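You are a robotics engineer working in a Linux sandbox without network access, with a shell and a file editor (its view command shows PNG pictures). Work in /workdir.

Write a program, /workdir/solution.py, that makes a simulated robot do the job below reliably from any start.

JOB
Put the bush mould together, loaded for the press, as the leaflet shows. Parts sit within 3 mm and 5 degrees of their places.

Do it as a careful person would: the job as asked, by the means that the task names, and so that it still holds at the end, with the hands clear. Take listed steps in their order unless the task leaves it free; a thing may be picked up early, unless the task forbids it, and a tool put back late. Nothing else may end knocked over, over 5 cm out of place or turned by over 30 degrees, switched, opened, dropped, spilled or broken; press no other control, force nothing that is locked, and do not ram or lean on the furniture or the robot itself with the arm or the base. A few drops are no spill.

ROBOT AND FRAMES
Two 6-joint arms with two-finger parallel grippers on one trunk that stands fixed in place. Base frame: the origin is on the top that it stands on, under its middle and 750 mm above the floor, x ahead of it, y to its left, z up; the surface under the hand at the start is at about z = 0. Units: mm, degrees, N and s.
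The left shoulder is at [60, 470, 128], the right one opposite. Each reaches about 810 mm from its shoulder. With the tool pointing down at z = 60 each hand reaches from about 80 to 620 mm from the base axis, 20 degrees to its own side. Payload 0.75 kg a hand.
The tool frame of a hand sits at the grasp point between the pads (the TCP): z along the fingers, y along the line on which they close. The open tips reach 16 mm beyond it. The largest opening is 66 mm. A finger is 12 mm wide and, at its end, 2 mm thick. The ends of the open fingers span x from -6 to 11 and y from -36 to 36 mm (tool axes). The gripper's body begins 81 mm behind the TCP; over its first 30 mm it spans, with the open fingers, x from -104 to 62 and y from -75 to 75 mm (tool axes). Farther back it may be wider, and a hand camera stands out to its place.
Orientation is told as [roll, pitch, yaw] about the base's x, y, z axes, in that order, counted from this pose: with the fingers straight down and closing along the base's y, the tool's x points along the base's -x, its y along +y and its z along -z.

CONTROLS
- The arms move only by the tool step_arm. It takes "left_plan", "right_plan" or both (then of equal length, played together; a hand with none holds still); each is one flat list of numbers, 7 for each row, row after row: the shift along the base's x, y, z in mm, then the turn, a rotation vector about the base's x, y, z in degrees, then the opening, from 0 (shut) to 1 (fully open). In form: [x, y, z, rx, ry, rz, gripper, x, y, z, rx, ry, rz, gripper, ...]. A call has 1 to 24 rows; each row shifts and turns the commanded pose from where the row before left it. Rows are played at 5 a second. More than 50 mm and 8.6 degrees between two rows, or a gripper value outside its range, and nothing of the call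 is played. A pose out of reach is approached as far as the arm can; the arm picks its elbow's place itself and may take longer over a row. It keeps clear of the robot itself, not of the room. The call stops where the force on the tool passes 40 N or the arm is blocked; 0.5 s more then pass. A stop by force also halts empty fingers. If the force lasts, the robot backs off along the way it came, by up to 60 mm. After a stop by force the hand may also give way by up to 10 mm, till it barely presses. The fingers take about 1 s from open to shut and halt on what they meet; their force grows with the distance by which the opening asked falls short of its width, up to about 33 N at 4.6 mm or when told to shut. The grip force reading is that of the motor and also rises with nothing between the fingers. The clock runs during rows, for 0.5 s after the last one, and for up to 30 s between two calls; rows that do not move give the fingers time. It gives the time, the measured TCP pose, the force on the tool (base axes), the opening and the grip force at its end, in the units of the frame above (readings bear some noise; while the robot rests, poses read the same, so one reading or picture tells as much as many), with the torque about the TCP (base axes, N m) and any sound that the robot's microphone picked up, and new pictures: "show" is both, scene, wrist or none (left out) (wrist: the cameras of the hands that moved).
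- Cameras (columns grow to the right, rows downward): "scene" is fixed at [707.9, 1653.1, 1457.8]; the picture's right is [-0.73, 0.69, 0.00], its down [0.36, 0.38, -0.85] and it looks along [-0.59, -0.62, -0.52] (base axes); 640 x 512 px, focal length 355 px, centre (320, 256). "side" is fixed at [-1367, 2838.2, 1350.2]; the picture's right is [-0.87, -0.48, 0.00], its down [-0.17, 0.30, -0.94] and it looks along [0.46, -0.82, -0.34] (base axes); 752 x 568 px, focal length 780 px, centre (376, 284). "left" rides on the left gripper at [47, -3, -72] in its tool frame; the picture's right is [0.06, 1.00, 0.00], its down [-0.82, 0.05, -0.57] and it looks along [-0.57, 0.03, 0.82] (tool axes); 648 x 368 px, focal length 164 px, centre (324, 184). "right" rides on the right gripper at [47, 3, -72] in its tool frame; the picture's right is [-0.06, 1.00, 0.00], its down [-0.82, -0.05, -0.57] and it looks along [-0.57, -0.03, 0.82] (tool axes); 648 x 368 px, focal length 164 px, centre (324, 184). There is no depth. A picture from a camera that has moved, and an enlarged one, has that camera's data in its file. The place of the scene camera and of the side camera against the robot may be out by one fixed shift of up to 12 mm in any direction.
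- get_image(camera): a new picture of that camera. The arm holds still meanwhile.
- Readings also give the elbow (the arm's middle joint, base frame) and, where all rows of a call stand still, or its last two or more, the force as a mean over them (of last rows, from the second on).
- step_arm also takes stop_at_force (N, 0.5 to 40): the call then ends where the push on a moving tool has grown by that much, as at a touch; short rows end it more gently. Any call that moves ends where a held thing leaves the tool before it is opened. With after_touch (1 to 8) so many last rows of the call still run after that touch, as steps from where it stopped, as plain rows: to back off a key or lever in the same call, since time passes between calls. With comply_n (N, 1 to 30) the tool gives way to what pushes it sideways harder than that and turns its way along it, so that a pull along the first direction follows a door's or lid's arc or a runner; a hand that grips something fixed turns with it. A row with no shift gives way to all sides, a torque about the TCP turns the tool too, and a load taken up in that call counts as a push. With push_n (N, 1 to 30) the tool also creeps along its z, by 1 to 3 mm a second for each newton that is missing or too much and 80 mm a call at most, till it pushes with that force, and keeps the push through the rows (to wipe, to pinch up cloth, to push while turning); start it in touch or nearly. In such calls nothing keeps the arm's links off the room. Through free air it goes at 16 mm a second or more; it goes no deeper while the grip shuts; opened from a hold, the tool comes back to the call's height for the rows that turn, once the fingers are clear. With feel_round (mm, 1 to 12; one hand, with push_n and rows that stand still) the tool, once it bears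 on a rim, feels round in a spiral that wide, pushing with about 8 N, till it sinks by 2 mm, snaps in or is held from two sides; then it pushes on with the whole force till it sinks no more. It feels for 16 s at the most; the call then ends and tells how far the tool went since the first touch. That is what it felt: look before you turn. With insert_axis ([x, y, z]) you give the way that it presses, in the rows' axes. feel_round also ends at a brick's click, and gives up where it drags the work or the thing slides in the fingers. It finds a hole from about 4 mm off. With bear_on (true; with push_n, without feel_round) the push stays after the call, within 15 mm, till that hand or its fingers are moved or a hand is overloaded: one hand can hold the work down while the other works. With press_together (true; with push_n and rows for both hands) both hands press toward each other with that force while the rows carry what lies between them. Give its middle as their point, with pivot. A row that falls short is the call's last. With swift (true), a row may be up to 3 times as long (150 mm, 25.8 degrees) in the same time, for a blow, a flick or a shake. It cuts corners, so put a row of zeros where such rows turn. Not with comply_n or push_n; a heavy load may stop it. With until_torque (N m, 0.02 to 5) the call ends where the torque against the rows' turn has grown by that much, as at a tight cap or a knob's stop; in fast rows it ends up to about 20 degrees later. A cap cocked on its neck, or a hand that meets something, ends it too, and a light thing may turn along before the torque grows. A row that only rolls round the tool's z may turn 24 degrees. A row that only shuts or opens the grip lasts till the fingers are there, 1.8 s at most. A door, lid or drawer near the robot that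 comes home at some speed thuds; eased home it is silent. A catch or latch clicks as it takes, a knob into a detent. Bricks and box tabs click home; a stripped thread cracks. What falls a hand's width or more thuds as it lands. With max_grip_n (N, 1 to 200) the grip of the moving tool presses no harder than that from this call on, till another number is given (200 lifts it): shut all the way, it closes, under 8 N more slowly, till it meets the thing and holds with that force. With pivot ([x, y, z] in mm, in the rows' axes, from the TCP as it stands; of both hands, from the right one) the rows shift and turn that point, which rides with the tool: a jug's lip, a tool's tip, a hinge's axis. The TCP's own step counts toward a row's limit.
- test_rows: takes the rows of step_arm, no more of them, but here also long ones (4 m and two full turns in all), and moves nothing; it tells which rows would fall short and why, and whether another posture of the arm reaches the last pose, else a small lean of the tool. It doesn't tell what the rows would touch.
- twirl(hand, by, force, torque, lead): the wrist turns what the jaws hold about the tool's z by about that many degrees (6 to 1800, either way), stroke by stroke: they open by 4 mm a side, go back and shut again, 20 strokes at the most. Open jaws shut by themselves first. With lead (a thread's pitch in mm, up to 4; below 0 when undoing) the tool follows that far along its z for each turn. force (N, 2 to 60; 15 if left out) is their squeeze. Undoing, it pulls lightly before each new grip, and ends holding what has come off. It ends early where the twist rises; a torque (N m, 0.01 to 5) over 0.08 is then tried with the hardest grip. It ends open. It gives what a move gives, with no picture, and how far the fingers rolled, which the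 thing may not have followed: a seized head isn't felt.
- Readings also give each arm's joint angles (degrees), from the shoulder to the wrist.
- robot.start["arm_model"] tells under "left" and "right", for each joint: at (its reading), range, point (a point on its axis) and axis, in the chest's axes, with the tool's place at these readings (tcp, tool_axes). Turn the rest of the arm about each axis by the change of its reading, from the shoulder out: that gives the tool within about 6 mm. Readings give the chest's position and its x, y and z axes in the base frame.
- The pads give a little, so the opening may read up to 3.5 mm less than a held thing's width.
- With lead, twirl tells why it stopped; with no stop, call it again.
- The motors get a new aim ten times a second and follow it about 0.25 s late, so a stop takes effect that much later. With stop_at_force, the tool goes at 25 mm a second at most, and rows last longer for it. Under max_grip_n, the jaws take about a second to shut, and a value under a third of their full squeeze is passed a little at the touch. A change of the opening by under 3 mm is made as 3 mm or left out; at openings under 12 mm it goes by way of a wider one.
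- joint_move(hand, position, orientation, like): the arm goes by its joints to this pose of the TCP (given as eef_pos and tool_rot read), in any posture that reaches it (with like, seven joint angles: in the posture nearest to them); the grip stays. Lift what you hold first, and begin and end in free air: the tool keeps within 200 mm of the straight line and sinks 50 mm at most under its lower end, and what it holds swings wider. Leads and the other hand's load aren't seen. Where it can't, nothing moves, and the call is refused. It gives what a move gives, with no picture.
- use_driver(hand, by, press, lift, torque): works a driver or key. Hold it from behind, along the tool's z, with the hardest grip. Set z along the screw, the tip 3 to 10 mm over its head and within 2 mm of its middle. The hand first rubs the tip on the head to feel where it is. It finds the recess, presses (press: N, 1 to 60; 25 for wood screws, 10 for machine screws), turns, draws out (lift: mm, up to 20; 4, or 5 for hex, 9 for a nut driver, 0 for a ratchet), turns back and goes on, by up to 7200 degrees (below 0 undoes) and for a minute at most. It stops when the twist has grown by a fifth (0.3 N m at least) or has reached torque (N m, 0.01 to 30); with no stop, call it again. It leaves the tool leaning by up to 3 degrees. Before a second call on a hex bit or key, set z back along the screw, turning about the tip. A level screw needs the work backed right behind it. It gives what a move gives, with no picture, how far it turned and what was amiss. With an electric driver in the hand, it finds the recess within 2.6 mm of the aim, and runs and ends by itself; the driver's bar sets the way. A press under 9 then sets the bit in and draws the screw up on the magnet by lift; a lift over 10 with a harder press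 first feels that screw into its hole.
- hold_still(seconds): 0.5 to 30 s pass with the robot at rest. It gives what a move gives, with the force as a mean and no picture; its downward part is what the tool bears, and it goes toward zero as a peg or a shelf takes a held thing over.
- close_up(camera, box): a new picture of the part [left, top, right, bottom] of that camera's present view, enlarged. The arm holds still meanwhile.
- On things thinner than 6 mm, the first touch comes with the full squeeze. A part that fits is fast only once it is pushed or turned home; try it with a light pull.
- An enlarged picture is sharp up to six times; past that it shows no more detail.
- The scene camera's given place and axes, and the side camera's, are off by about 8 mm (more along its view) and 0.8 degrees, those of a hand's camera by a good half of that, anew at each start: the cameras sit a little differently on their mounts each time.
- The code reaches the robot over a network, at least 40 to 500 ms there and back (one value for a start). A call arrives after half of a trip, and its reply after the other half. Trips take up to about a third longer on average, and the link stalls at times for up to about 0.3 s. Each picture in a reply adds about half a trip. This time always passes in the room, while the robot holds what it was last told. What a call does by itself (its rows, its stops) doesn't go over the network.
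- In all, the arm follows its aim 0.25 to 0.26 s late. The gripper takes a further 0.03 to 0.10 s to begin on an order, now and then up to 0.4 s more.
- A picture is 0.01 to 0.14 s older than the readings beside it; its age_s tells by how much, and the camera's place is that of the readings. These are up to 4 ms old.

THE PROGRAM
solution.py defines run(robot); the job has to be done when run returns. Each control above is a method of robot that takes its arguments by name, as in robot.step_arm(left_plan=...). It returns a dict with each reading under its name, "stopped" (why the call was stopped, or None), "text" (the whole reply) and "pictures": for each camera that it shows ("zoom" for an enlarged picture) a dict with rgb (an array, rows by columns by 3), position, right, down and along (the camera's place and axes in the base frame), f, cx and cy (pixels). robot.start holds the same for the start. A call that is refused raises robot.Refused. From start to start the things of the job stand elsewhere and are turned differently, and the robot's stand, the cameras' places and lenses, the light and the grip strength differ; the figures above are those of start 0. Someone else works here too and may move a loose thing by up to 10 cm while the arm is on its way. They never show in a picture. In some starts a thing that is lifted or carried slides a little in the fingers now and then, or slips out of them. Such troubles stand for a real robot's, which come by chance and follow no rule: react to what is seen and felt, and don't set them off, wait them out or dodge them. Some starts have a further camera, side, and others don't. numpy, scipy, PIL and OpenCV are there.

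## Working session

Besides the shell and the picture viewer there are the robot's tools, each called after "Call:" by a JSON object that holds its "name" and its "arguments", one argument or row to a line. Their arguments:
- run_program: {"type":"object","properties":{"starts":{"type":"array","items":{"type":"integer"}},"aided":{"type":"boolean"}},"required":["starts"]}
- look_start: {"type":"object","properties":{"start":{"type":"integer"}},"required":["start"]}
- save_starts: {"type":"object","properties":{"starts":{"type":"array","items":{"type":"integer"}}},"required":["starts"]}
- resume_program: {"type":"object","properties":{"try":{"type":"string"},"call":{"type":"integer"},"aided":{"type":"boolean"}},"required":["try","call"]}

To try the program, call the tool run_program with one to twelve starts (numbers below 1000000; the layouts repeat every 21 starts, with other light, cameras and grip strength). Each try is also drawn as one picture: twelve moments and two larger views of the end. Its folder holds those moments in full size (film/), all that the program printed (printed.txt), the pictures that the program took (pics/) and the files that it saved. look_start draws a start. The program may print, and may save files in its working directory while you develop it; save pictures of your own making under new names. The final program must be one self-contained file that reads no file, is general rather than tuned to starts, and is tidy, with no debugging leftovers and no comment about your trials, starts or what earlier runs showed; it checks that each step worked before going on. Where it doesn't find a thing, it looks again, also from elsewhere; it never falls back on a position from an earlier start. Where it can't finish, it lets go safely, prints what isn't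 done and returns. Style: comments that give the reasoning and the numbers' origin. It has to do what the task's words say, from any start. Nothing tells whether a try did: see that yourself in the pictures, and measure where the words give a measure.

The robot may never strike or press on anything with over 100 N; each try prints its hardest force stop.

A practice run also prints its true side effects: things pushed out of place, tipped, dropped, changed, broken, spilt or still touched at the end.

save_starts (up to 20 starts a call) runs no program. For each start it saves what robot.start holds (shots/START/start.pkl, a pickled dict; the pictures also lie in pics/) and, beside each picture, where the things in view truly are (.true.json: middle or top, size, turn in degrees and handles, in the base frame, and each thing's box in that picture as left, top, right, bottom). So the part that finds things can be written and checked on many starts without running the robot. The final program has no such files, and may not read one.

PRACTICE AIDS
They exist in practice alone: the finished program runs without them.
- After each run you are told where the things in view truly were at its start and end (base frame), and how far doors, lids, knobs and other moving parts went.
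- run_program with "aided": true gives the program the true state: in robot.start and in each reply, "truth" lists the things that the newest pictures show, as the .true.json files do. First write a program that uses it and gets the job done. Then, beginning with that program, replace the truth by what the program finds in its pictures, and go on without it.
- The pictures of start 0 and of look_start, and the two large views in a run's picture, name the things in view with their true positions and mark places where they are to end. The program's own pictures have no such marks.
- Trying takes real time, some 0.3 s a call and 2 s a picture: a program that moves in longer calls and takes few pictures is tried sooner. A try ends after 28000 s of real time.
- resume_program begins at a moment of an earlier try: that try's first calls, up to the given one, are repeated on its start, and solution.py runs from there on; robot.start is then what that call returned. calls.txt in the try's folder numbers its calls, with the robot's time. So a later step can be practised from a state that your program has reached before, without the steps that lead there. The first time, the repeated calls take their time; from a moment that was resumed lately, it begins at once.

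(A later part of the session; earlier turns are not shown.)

```bash
cd /workdir && cat src/20_vision.py src/30_arm.py
```

```text
# ---------------------------------------------------------------- pictures

WIDTH, HEIGHT, FOCAL = 648, 368, 163.5      # a hand camera's whole picture
FAINT = 2.5     # grey levels a pixel: an edge this steep counts half (grain is about 0.7)


class View:
    """One picture with the arm's state. Its camera pose follows the arm's calibration."""

    def __init__(self, arm, picture):
        self.arm, self.q, self.opening = arm, arm.q.copy(), arm.opening
        self.f, self.centre = picture["f"], np.array([picture["cx"], picture["cy"]]) - 0.5
        self.rgb = np.asarray(picture["rgb"])
        self.smooth = cv2.GaussianBlur(self.rgb.astype(np.float32), (0, 0), 0.7)
        self.update()
        # Which pixels show no finger, with room for the camera's place being a little off.
        self.free = np.ones((HEIGHT, WIDTH), np.uint8)
        for frame in finger_frames(self.opening):
            outline = self.project(apply(self.tool @ frame, FINGER.points[FINGER.points[:, 2] > -50]))
            cv2.fillConvexPoly(self.free, cv2.convexHull(outline.astype(np.int32)), 0)
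        self.free = cv2.erode(self.free, np.ones((int(self.f / 50) + 3,) * 2))
        self.table = np.percentile(self.smooth[::8, ::8].reshape(-1, 3), 75, axis=0) + 1

    def update(self):
        self.tool = self.arm.tool(self.q)
        self.camera = self.tool @ self.arm.mount

    def pixels(self, local):
        return local[..., :2] / np.maximum(local[..., 2:], 1.0) * self.f + self.centre

    def project(self, points):
        return self.pixels(apply(inverse(self.camera), points))

    def scale(self, points):
        """Pixels to a millimetre at these points."""
        return self.f / np.maximum((points - self.camera[:3, 3]) @ self.camera[:3, 2], 20)

    def ground(self, uv, height):
        """Where the rays through these pixels meet a level plane (3 m off, near the horizon)."""
        rays = unit(np.c_[(uv - self.centre) / self.f, np.ones(len(uv))]) @ self.camera[:3, :3].T
        return self.camera[:2, 3] + rays[:, :2] * (height - self.camera[2, 3]) / np.minimum(rays[:, 2:], -0.08)

    def covers(self, points):
        local = apply(inverse(self.camera), points)
        uv = self.pixels(local)
        return local[:, 2].max() > 20 and (uv.max(0) > 0).all() and (uv.min(0) < (WIDTH, HEIGHT)).all()

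    def sees(self, points, others=()):
        """Which points lie in the picture and behind neither a finger nor one of `others`."""
        uv = self.project(points)
        free = ((uv > 2) & (uv < (WIDTH - 3, HEIGHT - 3))).all(-1)
        fingers = [(FINGER, self.tool @ frame) for frame in finger_frames(self.opening)]
        free[free] = in_sight(self.camera[:3, 3], points[free], fingers + solids_of(others))
        return free

    def samples(self, shape, T, others):
        """The edge points of a shape at T that show here, and their normals in the picture."""
        points, along = shape.edges(apply(inverse(T), self.camera[:3, 3]))
        points, along = apply(T, points), along @ T[:3, :3].T
        if others is not None:
            seen = self.sees(points, others)
            points, along = points[seen], along[seen]
        uv = self.project(points)
        normals = unit(self.project(points + 0.1 * along) - uv)[:, ::-1] * (1, -1)
        return points, uv, normals

    def tints(self, shape, T, others):
        """Colours within a shape's outline, as shares of the table's (most of any picture)."""
        solid = shape.solids[0]
        points = apply(T, solid.middle + 0.9 * (solid.points - solid.middle))
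        points = points[self.sees(points, others)]
        return lookup(self.smooth, self.project(points)[None])[0] / self.table if len(points) else np.zeros((0, 3))

    def edge_peaks(self, uv, normals, reach):
        """Along each normal: the sub-pixel offsets of the edges and how much each counts."""
        steps = np.arange(-reach - 2, reach + 3)[None, :, None]
        profile = sum(lookup(self.smooth, (uv + k * normals[:, ::-1] * (1, -1))[:, None]
                             + steps * normals[:, None]) for k in (-1.5, 0, 1.5)) / 3
        slope = np.sqrt(((profile[:, 2:] - profile[:, :-2]) ** 2).mean(2)) / 2
        a, b, c = slope[:, :-2], slope[:, 1:-1], slope[:, 2:]
        peak = (b >= a) & (b > c)
        offsets = np.arange(-reach, reach + 1) + peak * 0.5 * (a - c) / np.minimum(a - 2 * b + c, -1e-6)
        # Sharpening puts weaker echoes beside an edge; they count by their share of it.
        echo = b / np.maximum(cv2.dilate(slope, np.ones((1, 7)))[:, 1:-1], 1e-3)
        return offsets, peak * echo * b ** 2 / (b ** 2 + FAINT ** 2)


def lookup(image, uv):
    uv = uv.astype(np.float32)
    return cv2.remap(image, uv[..., 0], uv[..., 1], cv2.INTER_LINEAR, borderMode=cv2.BORDER_REPLICATE)


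class Match:
    """A shape's pose in pictures: `score` is the share of its `count` edge points found."""

    def __init__(self, T, score=0.0, count=0, information=None):
        self.T, self.score, self.count, self.information = T, score, count, information

    def merit(self):
        return self.score * self.count / (self.count + 20)


def fit(shape, T, views, spread, reach=2.0, slop=0.25, others=(), prior=None):
    """Pull a shape from T onto the edges in `views`.

    Each sample is drawn to the edges within `reach` mm, then to ever nearer ones, down to
    `slop` mm or a pixel. `spread` is how far the pose may be from `prior` (T if none is given),
    as a nudge.
    """
    prior = T if prior is None else prior
    stiffness = np.diag(1 / np.square(spread)) if np.ndim(spread) == 1 else np.linalg.inv(spread)
    views = [view for view in views if view.covers(apply(T, shape.corners()))]
    if not views:
        return Match(T)
    scale = np.median([view.scale(T[:3, 3]) for view in views])
    first, last = max(1.0, reach * scale), max(1.0, slop * scale)
    for width in np.r_[np.geomspace(max(first, last), last, int(np.log(first / last + 1) / 0.45) + 2), last]:
        rows = []
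        for view in views:
            points, uv, normals = view.samples(shape, T, others)
            if len(points):
                local = apply(inverse(view.camera), points)
                pull = np.c_[normals, -(normals * local[:, :2]).sum(1) / local[:, 2]]
                pull = view.f / local[:, 2:] * pull @ view.camera[:3, :3].T
                rows.append((np.c_[np.cross(points - T[:3, 3], pull), pull],
                             *view.edge_peaks(uv, normals, int(2.5 * width) + 1)))
        if not rows:
            return Match(T)
        J, offsets, strength = (np.vstack(column) for column in zip(*rows))
        x, back = np.zeros(6), gap(prior, T)
        for _ in range(3):
            w = strength * np.exp(-0.5 * ((offsets - (J @ x)[:, None]) / width) ** 2)
            total = w.sum(1)
            # Neighbouring samples share their errors, so four count as one reading.
            weighted = J.T * (total / (total + 0.2)) / (4 * width ** 2)
            information = weighted @ J
            x = np.linalg.solve(information + stiffness,
                                weighted @ ((w * offsets).sum(1) / (total + 1e-9)) + stiffness @ back)
        T = nudge(T, x)
    return Match(T, float(w.max(1).mean()), len(J), information)


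def best(matches):
    """The best of some matches; one that rests on few edge points counts for less."""
    return max(matches, key=Match.merit, default=Match(np.eye(4)))


def edge_map(views, height, low, size, step):
    """The views' edges laid on a level plane, where only those at its height coincide.

    Each is a complex number with twice the gradient's angle, so dark on light is the same as
    light on dark, and a length that saturates at 1, so faint edges count as much as strong ones.
    """
    total, weight = np.zeros(size[::-1], np.complex64), np.full(size[::-1], 1e-3, np.float32)
    for view in views:
        outline = (view.ground(np.array([(0, 0), (WIDTH, 0), (0, HEIGHT), (WIDTH, HEIGHT)]), height) - low) / step
        (x0, y0), (x1, y1) = (np.clip(v, 0, size).astype(int) for v in (outline.min(0), outline.max(0)))
        if min(x1 - x0, y1 - y0) < 5:
            continue
        x, y = np.meshgrid(low[0] + step * np.arange(x0, x1), low[1] + step * np.arange(y0, y1))
        grid = np.dstack([x, y, np.full_like(x, height)])
        uv, scale = view.project(grid), view.scale(grid)
        blur = 0.7 * step * np.median(scale)
        image = lookup(cv2.GaussianBlur(view.smooth, (0, 0), blur) if blur > 0.8 else view.smooth, uv)
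        gx, gy = (cv2.Sobel(image, cv2.CV_32F, i, 1 - i, scale=1 / 8) for i in (1, 0))
        # Near and steep views tell more than far and slanting ones.
        share = cv2.remap(view.free, *np.moveaxis(uv.astype(np.float32), 2, 0), cv2.INTER_NEAREST)
        share = share * (scale * np.abs(unit(grid - view.camera[:3, 3])[..., 2]) ** 2) ** 2
        field = (gx * gx - gy * gy + 2j * gx * gy).mean(2) / ((gx * gx + gy * gy).mean(2) + FAINT ** 2)
        total[y0:y1, x0:x1] += share * field
        weight[y0:y1, x0:x1] += share
    return total / weight


def candidates(shape, rest, yaws, views, low, high, count):
    """Likely poses of a shape that lies as `rest`, between the corners `low` and `high`: where
    its outline from above best covers the views' edges. `yaws` is the angle it may be turned by."""
    points, along = shape.edges(apply(inverse(rest), (0, 0, 1e4)))
    points, along = apply(rest, points), along @ rest[:3, :3].T
    level = np.abs(along[:, 2]) < 0.1
    top = level & (np.abs(points[:, 2] - np.percentile(points[level, 2], 70, method="nearest")) < 3)
    points, along = points[top], along[top]
    place, normal = points[:, 0] + 1j * points[:, 1], along[:, 1] - 1j * along[:, 0]
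    radius = np.abs(place).max()
    step = max(0.8, radius / 45)
    low = np.array(low, float) - radius
    size = np.array([cv2.getOptimalDFTSize(int(v)) for v in (np.array(high) + radius - low) / step])
    spectrum = fft2(edge_map(views, points[:, 2].mean(), low, size, step))
    scores, turns = np.zeros(size[::-1], np.float32), np.zeros(size[::-1])
    # From one turn to the next the outline's far end moves by two cells.
    for yaw in np.arange(0, yaws + 1e-6, 2 * step / radius):
        cells = place * np.exp(1j * yaw) / step
        template = np.zeros(size[::-1], np.complex64)
        np.add.at(template, (np.rint(cells.imag).astype(int), np.rint(cells.real).astype(int)),
                  (normal * np.exp(1j * yaw)) ** 2 / len(place))
        score = ifft2(spectrum * fft2(template).conj()).real
        turns[score > scores] = yaw
        scores = np.maximum(scores, score)
    rim = int(radius / step)
    peaks = scores >= np.maximum(cv2.dilate(scores, np.ones((9, 9))), 0.12)
    rows, columns = np.array(np.nonzero(peaks[rim:-rim, rim:-rim])) + rim
    return [flat(*(low + step * np.array([columns[i], rows[i]])), 0, turns[rows[i], columns[i]]) @ rest
            for i in np.argsort(-scores[rows, columns])[:count]]

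# ---------------------------------------------------------------- an arm

JOINTS = [0, 1, 3, 4, 5, 6]         # the third of the seven readings is a dummy
# Half the band in which each joint stays put by friction, and the band's middle (measured with
# 2 mm steps). The shoulder's are for the wrist 400 mm out, and grow with that distance.
FRICTION = np.array([0.14, 0.64, 0.38, 0.15, 0.15, 0.13]) * DEG
SAG = np.array([0, -0.8, -0.37, 0, 0, 0]) * DEG
SAG_PER_KG = np.array([0, -1.0, -0.5, 0, 0, 0]) * DEG
# How far off the readings may be: six joint zeros, the camera's mount, the arm's foot.
ERROR_SPREAD = np.r_[np.array([1, 1, 1, 3, 2, 2]) * DEG, [0.4 * DEG] * 3, [4.0] * 3,
                     [0.3 * DEG] * 3, 3.0, 3.0, 1.0]
# Joint ranges clear of the postures in which a small step of the tool is a large one of the
# joints: the arm stretched or folded, the wrist straight or over the shoulder.
EASY = np.array([(-60, -58, 16, -100, 20, -180), (150, 180, 152, 100, 180, 180)])
REST = 1        # rows without a shift that end a move, as the arm follows 0.25 s late


class Arm:
    """One arm: where its tool truly is, and moves that allow for its joints' friction."""

    def __init__(self, robot, name):
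        self.robot, self.name = robot, name
        self.side = 1 if name == "left" else -1
        start, model = robot.start, robot.start["arm_model"][name]
        chest = pose(np.array(start["chest axes"]).T, start["chest position"])
        self.axes = unit(np.array(model["axis"])[JOINTS] @ chest[:3, :3].T)
        self.points = apply(chest, np.array(model["point"])[JOINTS])
        self.zero = np.array(model["at"])[JOINTS] * DEG
        low, high = np.array(model["range"])[JOINTS].T
        self.limits = np.array([np.maximum(low + 4, EASY[0]), np.minimum(high - 4, EASY[1])]) * DEG
        u, _, v = np.linalg.svd(np.array(model["tool_axes"]).T)
        self.home = chest @ pose(u @ v, model["tcp"])
        self.shoulder = self.points[1]
        self.read(start)
        picture = start["pictures"][name]
        u, _, v = np.linalg.svd(np.array([picture[k] for k in ("right", "down", "along")]).T)
        self.told_mount = inverse(self.home) @ pose(u @ v, picture["position"])
        self.set_errors(np.zeros(18))
        self.aim, self.aim_known = None, False
        self.grip, self.held = MAX_OPENING, None
        # Command minus reading for each joint: the band's middle and half width, learnt on the way.
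        self.band = np.c_[SAG, FRICTION]
        self.doubt = np.array([np.diag([0.7 * DEG, 0.3 * h]) ** 2 for h in FRICTION])
        self.heading = np.zeros(6)

    # -- kinematics

    def chain(self, q):
        """The tool pose that joint readings q stand for, and its Jacobian as nudges."""
        R, t, axes, points = np.eye(3), np.zeros(3), [], []
        for axis, point, angle in zip(self.axes, self.points, q - self.zero):
            axes.append(R @ axis)
            points.append(R @ point + t)
            R = R @ turn(axis * angle)
            t = points[-1] - R @ point
        T = pose(R, t) @ self.home
        return T, np.c_[axes, np.cross(axes, T[:3, 3] - points)].T

    def set_errors(self, errors):
        self.errors = errors
        self.mount = nudge(self.told_mount, errors[6:12])
        foot = pose(p=self.points[0])
        self.foot = nudge(foot, errors[12:]) @ inverse(foot)

    def tool(self, q=None):
        """Where the tool truly is at readings q (now, if none are given)."""
        return self.foot @ self.chain((self.q if q is None else q) + self.errors[:6])[0]

    def solve(self, T, seed=None):
        """The readings at which the tool truly is at T, or None if it can't get there."""
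        goal = inverse(self.foot) @ T
        q = self.rough(goal) if seed is None else seed + self.errors[:6]
        if q is None:
            return None
        for _ in range(12):
            now, J = self.chain(q)
            miss = gap(goal, now)
            if norm(miss[3:]) < 0.02 and norm(miss[:3]) < 1e-4:
                q = q - self.errors[:6]
                return q if self.slack(q) > 0 else None
            q = q + np.clip(np.linalg.lstsq(J, miss, rcond=None)[0], -0.5, 0.5)
        return None

    def wrist(self, T):
        """From the shoulder to the wrist, with the tool at T."""
        return apply(T @ inverse(self.home), self.points[4]) - self.shoulder

    def rough(self, T):
        """Elbow-up joint angles for T in closed form, taking the links' offsets as small."""
        wrist = self.wrist(T)
        upper, fore = self.points[2] - self.shoulder, self.points[4] - self.points[2]
        a, b, c = norm(upper), norm(fore), norm(wrist)
        if not 0.25 * (a + b) < c < a + b - 1:
            return None

        def rise(v):
            return np.arctan2(v[2], norm(v[:2]))

        lift = rise(wrist) + np.arccos((a * a + c * c - b * b) / (2 * a * c))
        bend = np.arccos((c * c - a * a - b * b) / (2 * a * b))
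        q = self.zero.copy()
        q[0] += self.axes[0, 2] * wrap(np.arctan2(wrist[1], wrist[0]) - np.arctan2(fore[1], fore[0]))
        q[1] -= lift - np.arctan2(upper[2], upper[:2] @ unit(fore[:2]))
        q[2] += bend - np.arccos(unit(upper) @ unit(fore))
        for _ in range(6):
            now, J = self.chain(q)
            q[3:] += np.clip(np.linalg.lstsq(J[:3, 3:], gap(T, now)[:3], rcond=None)[0], -0.8, 0.8)
        q[5] = wrap(q[5])
        return q

    def slack(self, q):
        """Degrees left to the nearest of the limits that this program keeps to."""
        return np.minimum(q - self.limits[0], self.limits[1] - q).min() / DEG

    # -- moves

    def read(self, reply):
        """Joint angles from a reply: the angles (0.04 degrees of noise) and the pose (0.15 mm)."""
        name = self.name
        q = np.array(reply[name + "_joint angles"])[JOINTS] * DEG
        R = Rotation.from_euler("xyz", reply[name + "_tool_rot"], degrees=True).as_matrix()
        T, J = self.chain(q)
        weights = 1 / np.r_[[0.04 * DEG] * 3, [0.15] * 3] ** 2
        miss = gap(pose(R @ FINGERS_DOWN, reply[name + "_eef_pos"]), T)
        self.q = q + np.linalg.solve(J.T * weights @ J + np.eye(6) / (0.04 * DEG) ** 2, J.T * weights @ miss)
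        self.opening = reply[name + "_opening"]
        self.force = np.array(reply[name + "_contact_force"])

    def play(self, aims, rest=REST, **options):
        """Send commanded poses as rows."""
        rows, aim = [], self.aim
        for new in list(aims) + [aims[-1]] * rest:
            step = gap(new, aim)
            parts = int(max(norm(step[3:]) / 48, norm(step[:3]) / (8.3 * DEG))) + 1
            rows += [np.r_[step[3:] / parts, step[:3] / parts / DEG, self.grip / MAX_OPENING]] * parts
            aim = new
        for i in range(0, len(rows), 24):
            reply = self.robot.step_arm(**{self.name + "_plan": np.ravel(rows[i:i + 24]).tolist()}, **options)
            self.read(reply)
            if reply["stopped"]:
                self.aim, self.aim_known = self.chain(self.q + self.band[:, 0] * self.lever(self.q))[0], False
                raise Trouble("the %s arm was stopped: %s" % (self.name, reply["stopped"]))
        self.aim = aim

    def lever(self, q):
        return np.array([1, max(0.4, norm(self.wrist(self.chain(q)[0])[:2]) / 400), 1, 1, 1, 1])

    def follow(self, path, rest=REST, free=True):
        """Take the joints through the readings in `path`, a row each.

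        A joint trails its command by the edge of its friction band, so the command leads by
        that much in the direction in which the joint has to go. After a move through `free`
        air, what the joints still trail by corrects the bands.
        """
        begin, last, aims = self.q.copy(), self.q, []
        for q in path:
            moving = np.abs(q - last) > 0.02 * DEG
            self.heading = np.where(moving, np.sign(q - last), self.heading)
            last = np.where(moving, q, last)
            command = q + (self.band[:, 0] + self.heading * self.band[:, 1]) * self.lever(q)
            aims.append(self.chain(command)[0])
        self.play(aims, rest)
        if free and self.aim_known:
            self.learn((command - self.q) / self.lever(self.q), np.abs(self.q - begin).max())

    def learn(self, lag, travel):
        """A Kalman step for each joint's band; the bands drift with the posture."""
        drift = 0.15 * DEG + min(0.02 * travel, 0.2 * DEG)
        for j in range(6):
            P = self.doubt[j] + np.diag([drift, 0.15 * drift]) ** 2
            H = np.array([1.0, self.heading[j]])
            gain = P @ H / (H @ P @ H + (0.05 * DEG) ** 2)
            self.band[j] += gain * (lag[j] - H @ self.band[j])
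            self.doubt[j] = P - np.outer(gain, H @ P)
        self.band[:, 1] = np.clip(self.band[:, 1], 0.3 * FRICTION, 2 * FRICTION)

    def hold(self, body):
        """Note what the hand holds now (its pose is in the tool frame), or None."""
        for held, sign in ((self.held, -1), (body, 1)):
            if held:
                self.band[:, 0] += sign * held.kind.weight * SAG_PER_KG
        self.held = body

    def timed(self, corners, pace, start=None):
        """Rows along straight joint moves through `corners`: at most `pace` mm or pace / 5
        degrees of the tool to a row, easing in and out."""
        corners = np.array([self.q if start is None else start] + list(corners))
        steps = [gap(self.tool(b), self.tool(a)) for a, b in zip(corners, corners[1:])]
        turns = np.abs(np.diff(corners, axis=0)).max(1) / DEG
        marks = np.r_[0, np.cumsum([max(norm(s[3:]), 5 * t, 1e-6) for s, t in zip(steps, turns)])]
        count = int(marks[-1] / pace) + 3
        speed = np.minimum(1, np.minimum(np.arange(count) + 1, count - np.arange(count) - 0.5) / 2.5)
        at = np.cumsum(speed) / speed.sum() * marks[-1]
        return np.array([np.interp(at, marks, column) for column in corners.T]).T

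    def reach(self, T, seed=None):
        q = self.solve(T, seed)
        if q is None:
            raise Trouble("a pose is out of the %s arm's reach" % self.name)
        return q

    def slide(self, T, pace=8.0, free=True):
        """Take the tool to T in a straight line; a short one is a single row, which strays least."""
        begin, path = self.tool(), [self.q]
        way = gap(T, begin)
        count = int(max(norm(way[3:]), 200 * norm(way[:3])) / pace) + 1
        for i in range(1, count + 1):
            path.append(self.reach(nudge(begin, way * i / count), path[-1]))
        self.follow(path[1:], REST + (pace > 8), free)

    def approach(self, T, points, within):
        """Bring the tool down to T, until its `points` are `within` so many mm of their line.

        Every joint arrives from the side from which it will go on downwards, with a halt on the
        way: what it trails by at the halt is what it will trail by at T and below.
        """
        goal = self.reach(T, self.q)
        ahead = self.reach(shifted(T, -6 * UP), goal) - goal
        side = np.where(np.abs(ahead) > 0.03 * DEG, np.sign(ahead), np.where(goal > self.q, 1, -1))
        run_up = side * np.maximum(np.abs(ahead), 0.25 * DEG)
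        self.follow(np.vstack([self.timed([goal - 2.2 * run_up], 14), goal - np.outer((1.5, 1), run_up)]))
        for _ in range(5):
            self.follow([goal], REST + 1)
            miss = apply(self.tool(), points) - apply(T, points)
            off = np.linalg.norm(miss[:, :2], axis=1).max()
            if off < within and miss[:, 2].max() < 3:
                break
        return off

    def reset_aim(self):
        """Rows shift a commanded pose that no reading tells. After a joint move it is known."""
        self.aim = self.chain(self.q + self.band[:, 0] * self.lever(self.q))[0]
        angles = Rotation.from_matrix(self.aim[:3, :3] @ FINGERS_DOWN).as_euler("xyz", degrees=True)
        self.read(self.robot.joint_move(hand=self.name, position=self.aim[:3, 3].tolist(), orientation=angles.tolist(),
                                        like=np.insert(self.q / DEG, 2, 0).tolist()))
        self.aim_known = True

    def set_grip(self, opening, **options):
        """A row that only works the fingers lasts until they are there."""
        self.grip = float(np.clip(opening, 0, MAX_OPENING))
        self.play([self.aim], **options)

    # -- pictures

    def picture(self, points=None, margin=12.0):
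        """A picture enlarged on `points` and `margin` mm round them (six times at the most)."""
        if points is None:
            return View(self, self.robot.get_image(camera=self.name)["pictures"][self.name])
        local = apply(inverse(self.tool() @ self.mount), points)
        depth = np.maximum(local[:, 2:], 20)
        uv, edge = local[:, :2] / depth * FOCAL + (WIDTH / 2, HEIGHT / 2), margin * FOCAL / depth
        size = np.array([WIDTH, HEIGHT])
        low, high = np.clip((uv - edge).min(0), 0, size), np.clip((uv + edge).max(0), 0, size)
        half = max(1 / 6, ((high - low) / size).max()) * size / 2
        return self.enlarged(np.clip((low + high) / 2, half, size - half), half)

    def enlarged(self, middle, half):
        box = [int(round(v)) for v in np.r_[middle - half, middle + half]]
        return View(self, self.robot.close_up(camera=self.name, box=box)["pictures"]["zoom"])


def calibrate(arms, sightings, fingertips, base):
    """Fit both arms' errors and the base's pose to what the cameras saw.

    `sightings` are (view, match) of the mould base and `fingertips` the same of the hands' own
    fingers; each match holds its pose and information relative to the camera.
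    """
    def residuals(x):
        for i, arm in enumerate(arms):
            arm.set_errors(x[18 * i:18 * i + 18] * ERROR_SPREAD)
        T = flat(x[36], x[37], base[2, 3], x[38] / 100)
        out = [x[:36]]
        out += [root @ gap(inverse(view.arm.tool(view.q) @ view.arm.mount) @ T, seen)
                for view, seen, root in sightings]
        out += [root @ gap(inverse(view.arm.mount), seen) for view, seen, root in fingertips]
        return np.concatenate(out)

    start = np.r_[np.concatenate([arm.errors / ERROR_SPREAD for arm in arms]), base[:2, 3], 100 * yaw_of(base)]
    result = least_squares(residuals, start, loss="soft_l1", f_scale=2.5, max_nfev=12)
    residuals(result.x)     # leaves the arms with the errors that were found
    return flat(result.x[36], result.x[37], base[2, 3], result.x[38] / 100)


def sighting(view, match):
    """A match relative to its camera, with the root of its information for `calibrate`.

    The readings' own noise (0.2 mm, 0.05 degrees) limits what one picture can tell.
    """
    to_camera = np.kron(np.eye(2), view.camera[:3, :3].T)
    lever = np.eye(6)
    lever[3:, :3] = np.cross(np.eye(3), match.T[:3, 3] - view.camera[:3, 3]).T
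    noise = lever @ np.diag(np.r_[[0.05 * DEG] * 3, [0.2] * 3] ** 2) @ lever.T
    covariance = np.linalg.inv(match.information + 1e-6 * np.eye(6)) + noise
    root = np.linalg.cholesky(np.linalg.inv(to_camera @ covariance @ to_camera.T)).T
    return view, inverse(view.camera) @ match.T, root
```

```bash
cd /workdir && cat src/35_room.py src/40_bench.py
```

```text
# ---------------------------------------------------------------- clearances and ways

FAR = 25.0          # clearances aren't told beyond this
ROOMY = 14.0        # clearance for brisk moves, in which the tool strays by up to about 8 mm


def finger_solids(tool, opening):
    return [(FINGER, tool @ frame) for frame in finger_frames(opening)]


def hand_solids(tool, opening, held=None):
    load = solids_of([Body(held.kind, tool @ held.T)]) if held else []
    return finger_solids(tool, opening) + [(solid, tool) for solid in HAND] + load


def lowest(solids):
    return min(apply(T, solid.corners)[:, 2].min() for solid, T in solids)


def highest(solids):
    return max(apply(T, solid.corners)[:, 2].max() for solid, T in solids)


def overlaps(body, others):
    points = np.vstack([apply(T, s.middle + 0.7 * (s.points - s.middle)) for s, T in solids_of([body])])
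    return any(solid.distance(apply(inverse(T), points)).min() < 0 for solid, T in solids_of(others))


class Obstacles:
    """Solids that stand still."""

    def __init__(self, solids):
        self.solids = [(s, inverse(T), apply(T, s.points)) for s, T in solids]
        self.middles = np.array([apply(T, s.middle) for s, T in solids]).reshape(-1, 3)
        self.radii = np.array([s.radius for s, _ in solids])

    def clearance(self, moving):
        """Two convex bodies meet with an edge of one of them."""
        least = FAR
        for solid, T in moving:
            points, middle = apply(T, solid.points), apply(T, solid.middle)
            for i in np.nonzero(np.linalg.norm(self.middles - middle, axis=1) - self.radii - solid.radius < least)[0]:
                other, back, edges = self.solids[i]
                if other.distance(apply(back, middle)) - solid.radius < least:
                    near = edges[np.linalg.norm(edges - middle, axis=1) < solid.radius + least]
                    least = min(least, other.distance(apply(back, points)).min(),
                                solid.distance(apply(inverse(T), near)).min(initial=FAR))
        return least


def climb(arm, q, room):
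    """Joint readings straight up from q until `room(q)` is ample, or the reach ends."""
    path = [q]
    while room(path[-1]) < ROOMY + 2 and len(path) < 18:
        q = arm.solve(shifted(arm.tool(path[0]), 8 * len(path) * UP), path[-1])
        if q is None:
            break
        path.append(q)
    return path


def way(arm, start, goal, room):
    """Corners of a joint move that keeps `room(q)` mm clear: direct, else higher or nearer.

    Lifting at the shoulder and bending the elbow never leave the reach; the wrist makes up
    for both, so the tool keeps its lean.
    """
    def bent(q, lift, bend):
        change = np.array([0, -lift - 0.6 * bend, bend, 0, lift - 0.4 * bend, 0]) * DEG
        return np.clip(q + change, *arm.limits)

    needed, ways = min(ROOMY, room(start) - 1.5, room(goal) - 1.5), []
    for lift, bend in itertools.product((0, 5, 10, 16, 24), (0, 25, 50, -25)):
        corners = [bent(start, lift, 0), bent(0.8 * start + 0.2 * goal, lift, bend),
                   bent(0.2 * start + 0.8 * goal, lift, bend), bent(goal, lift, 0), goal]
        ways.append((min(room(q) for q in arm.timed(corners, 14, start)), corners))
        if ways[-1][0] >= needed:
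            break
    clear, corners = max(ways, key=lambda w: w[0])
    if clear < min(needed, 6):
        raise Trouble("the %s arm finds no free way" % arm.name)
    return corners


# ---------------------------------------------------------------- the bench

BENCH = np.array([(-40, -560), (660, 460)])      # the part of the top that the hands reach
LEAFLETS = np.array([(300, -400), (750, 850)])   # where a leaflet's foot could be in their way
ROUGH = np.r_[[4 * DEG] * 3, 20, 20, 15]         # how far off an uncalibrated camera may be
LYING_FLAT = np.r_[0.3 * DEG, 0.3 * DEG, 1, 30, 30, 1.0]
FOUND = 0.5     # merit from which a match counts; other things reach about 0.4, a part 0.6 to 0.9
PACE = 32       # mm a row between places: brisk, yet the lagging joints cut corners by little


def level(base):
    return flat(*base[:2, 3], BASE.height / 2, yaw_of(base))


def has_colour(kind, T, views, others):
    """Black parts have a quarter of the top's brightness, brass has half its share of blue."""
    if not kind.colour:
        return True
    tints = np.vstack([view.tints(kind.shape, T, others) for view in views])
    if not len(tints):
        return False
    if kind.colour == "black":
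        return np.percentile(tints.mean(1), 25) < 0.42
    return np.percentile(tints[:, 2] / (tints[:, 0] + 0.01), 25) < 0.7


class Bench:
    """Both arms and what is known to stand where."""

    def __init__(self, robot):
        self.robot = robot
        self.arms = [Arm(robot, "left"), Arm(robot, "right")]
        self.own = [Body(MAST, np.eye(4))] + [Body(ARM_FOOT, flat(*arm.shoulder[:2])) for arm in self.arms]
        self.base = None
        self.mould = [Body(BASE, np.eye(4))]    # the base and the parts in it, in the base's frame
        self.scenery, self.loose = [], []
        # A hand in transit keeps above the guide pins until the bench has been seen, then above
        # the small parts (41 mm), wherever someone may have moved them.
        self.floor = 100.0
        self.surveys = 0
        self.active = None

    def built(self, base=None):
        return [Body(body.kind, (self.base if base is None else base) @ body.T) for body in self.mould]

    def bodies(self):
        return self.own + self.scenery + self.loose + ([] if self.base is None else self.built())

    # -- getting about

    def travel(self, arm, T):
        """Straight up out of tight places, across, and straight down to T; the other arm makes way."""
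        if self.active not in (None, arm):
            self.park(self.active)
        self.active = arm
        obstacles = Obstacles(solids_of(self.bodies()))

        def room(q):
            moving = hand_solids(arm.tool(q), max(arm.opening, arm.grip), arm.held)
            return min(obstacles.clearance(moving), lowest(moving) - self.floor)

        out, down = climb(arm, arm.q, room), climb(arm, arm.reach(T), room)[::-1]
        if not arm.aim_known:
            arm.follow(arm.timed(out, 10))
            arm.reset_aim()
            out = [arm.q]
        legs = [(out, 12), ([out[-1]] + way(arm, out[-1], down[0], room), PACE), (down, 12)]
        arm.follow(np.vstack([arm.timed(leg[1:], pace, leg[0]) for leg, pace in legs if len(leg) > 1]), rest=2)

    def park(self, arm):
        self.travel(arm, pose(attitude(0, 0), (230, arm.side * 380, 220)))
        self.active = None

    # -- calibration

    def sight_base(self, arm, view):
        """Find the base in a whole picture, then measure it in an enlarged one."""
        starts = candidates(BASE.shape, BASE.rest, np.pi, [view], *BENCH, 4)
        rough = best(fit(BASE.shape, T, [view], ROUGH, 6) for T in starts)
        if rough.merit() < 0.55:
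            return None
        view = arm.picture(apply(rough.T, BASE.shape.corners()))
        match = best(fit(BASE.shape, rough.T, [view], ROUGH, reach) for reach in (1.5, 3, 6))
        return (view, match) if match.merit() > 0.65 else None

    def sight_fingertips(self, arm):
        shape = fingertips_shape(arm.opening)
        view = arm.picture(apply(arm.tool(), shape.sharp[:, 0]), 10)
        starts = [view.tool @ pose(p=shift) for shift in itertools.product((-4, 0, 4), (-4, 0, 4), (-4, 4))]
        match = best(fit(shape, T, [view], np.r_[[0.5 * DEG] * 3, 5, 5, 5], 3, 0.2, None, view.tool) for T in starts)
        return [sighting(view, match)] if match.score > 0.72 else []

    def calibrate(self):
        """Each hand's camera looks at the mould base from seven sides, and at its own fingers."""
        sightings, fingertips = [], []

        def add(view, match):
            match.T = facing(match.T, self.base)
            sightings.append(sighting(view, match))
            self.base = calibrate(self.arms, sightings, fingertips, self.base)

        for arm in self.arms:
            arm.reset_aim()
            self.park(arm)
        for arm in self.arms:
            for x in (260, 140, 380):
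                self.travel(arm, pose(attitude(0, 0), (x, arm.side * 60, 220)))
                found = self.sight_base(arm, arm.picture())
                if found:
                    break
            else:
                raise Trouble("the %s hand's camera doesn't find the mould base" % arm.name)
            if self.base is None:
                self.base = level(facing(found[1].T, flat(0, 0, 0, -np.pi / 2)))
            fingertips += self.sight_fingertips(arm)
            add(*found)
            outward = np.arctan2(*(self.base[:3, 3] - arm.shoulder)[1::-1])
            for yaw, lean, distance, beyond in ((70, 0, 230, -70), (0, 12, 210, -30), (-80, 0, 230, -70),
                                                (-35, 30, 230, 0), (35, 35, 290, 0), (0, 20, 270, -70)):
                R = attitude(outward + yaw * DEG, lean * DEG)
                target = self.base[:3, 3] + beyond * np.array([np.cos(outward), np.sin(outward), 0])
                T = pose(R, target - R @ (arm.mount[:3, 3] + distance * np.array([-0.1, 0, 1])))
                if arm.solve(T) is None:
                    continue
                self.travel(arm, T)
                view, near = arm.picture(apply(self.base, BASE.shape.corners()), 20), self.base[:2, 3]
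                starts = candidates(BASE.shape, BASE.rest, np.pi, [view], near - 30, near + 30, 2) + [self.base]
                match = best(fit(BASE.shape, T, [view], ROUGH, reach) for T in starts for reach in (2, 5))
                if match.merit() > FOUND:
                    add(view, match)
            fingertips += self.sight_fingertips(arm)
        self.base = calibrate(self.arms, sightings, fingertips, self.base)

    # -- what stands where

    def survey(self):
        """Each camera sees its side of the bench strip by strip, from other places each time.

        The fingers are in the picture's lower half, so the upper one is taken, enlarged twice.
        """
        ahead, aside, inward = ((0, 200, 0), (-25, 130, 25), (20, 290, -20))[self.surveys % 3]
        self.surveys += 1
        views, half = [], np.array([WIDTH, HEIGHT]) / 4
        for arm in sorted(self.arms, key=lambda arm: arm is not self.active):
            arm.grip = MAX_OPENING
            for x, lean in ((390, 25), (370, 0), (230, 0), (90, 0)):
                T = pose(attitude(-arm.side * inward * DEG, lean * DEG), (x + ahead, arm.side * aside, 200))
                if arm.solve(T) is not None and Obstacles(solids_of(self.bodies())).clearance(hand_solids(T, MAX_OPENING)) > ROOMY:
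                    self.travel(arm, T)
                    views += [arm.enlarged(half * (i, 1) + (shift, 0), half) for i, shift in ((1, 12), (3, -12))]
        return views

    def recognise(self, kind, starts, views, count, reach=2.5, within=()):
        """Up to `count` things of a kind that the views show near the poses `starts`."""
        known = self.bodies()
        taken, found = [body for body in known if body not in within], []
        matches = [fit(kind.shape, T, views, LYING_FLAT, reach, 0.7, known)
                   for T in starts if not overlaps(Body(kind, T), taken)]
        for match in sorted(matches, key=Match.merit, reverse=True):
            body = Body(kind, match.T)
            if (len(found) < count and match.merit() > FOUND and not overlaps(body, taken + found)
                    and has_colour(kind, match.T, views, known)):
                found.append(body)
        return found

    def search(self, kind, rest, views, count, area=BENCH):
        """Things of a kind that lie as `rest`. A small outline fits in many places, so many are tried."""
        yaws = 0 if kind.is_round and tilt_of(rest) < 1 else np.pi
        starts = candidates(kind.shape, rest, yaws, views, *area, 8 if kind.length > 100 else 70)
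        return self.recognise(kind, starts, views, count)

    def identify(self, views, wanted):
        """Find the mould, the scenery and the `wanted` parts; returns those that are missing."""
        mould = Assembly(self.mould)
        match = fit(mould, self.base, views, LYING_FLAT, 3, 0.7)
        if match.merit() < FOUND:
            starts = candidates(BASE.shape, BASE.rest, np.pi, views, *BENCH, 8)
            match = best([match] + [fit(mould, facing(T, self.base), views, LYING_FLAT, 3, 0.7) for T in starts])
        self.base = level(match.T)
        self.scenery, self.loose = [], []
        blocks = self.search(BLOCK, BLOCK.rest, views, 1)
        self.scenery += blocks
        # Only a leaflet's foot line lies level, and that tells little of where it ends.
        feet = candidates(LEAFLET.shape, flat(0, 0, 0, -30 * DEG), 60 * DEG, views, *LEAFLETS, 16)
        self.scenery += self.recognise(LEAFLET, [T @ flat(x, y) for T in feet for x in (0, 7, 14) for y in (-16, 0, 16)], views, 2, 4)

        def missing(kind):
            return wanted.count(kind) - sum(body.kind is kind for body in self.loose)

        # Large things come first, as their edges mimic small ones.
        kinds = sorted(dict.fromkeys(wanted), key=lambda kind: -kind.length)
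        for kind in kinds:
            if kind is GUIDE_PIN:
                starts = [block.T @ place for block in blocks for place in BLOCK_PLACES]
                self.loose += self.recognise(kind, starts, views, missing(kind), within=blocks)
            else:
                self.loose += self.search(kind, kind.rest, views, missing(kind))
        # What has slipped from a hand may lie on its side, or on top of something.
        supports = [(0.0, BENCH)]
        for body in self.built() + blocks + self.loose:
            if body.kind.length > 100:
                corners = apply(body.T, body.shape.corners())
                supports.append((corners[:, 2].max(), (corners[:, :2].min(0), corners[:, :2].max(0))))
        for (height, area), kind in itertools.product(supports, kinds):
            lying = [pose(turn([0, np.pi / 2, 0]), kind.width / 2 * UP)] if kind.is_round else []
            for rest in lying + [kind.rest]:
                if missing(kind):
                    self.loose += self.search(kind, shifted(rest, height * UP), views, missing(kind), area)
        self.floor = 32.0
        return [kind for kind in kinds if missing(kind)]

    def take_stock(self, wanted):
        views = []
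        for _ in range(3):
            views += self.survey()
            if not self.identify(views, wanted):
                break
```

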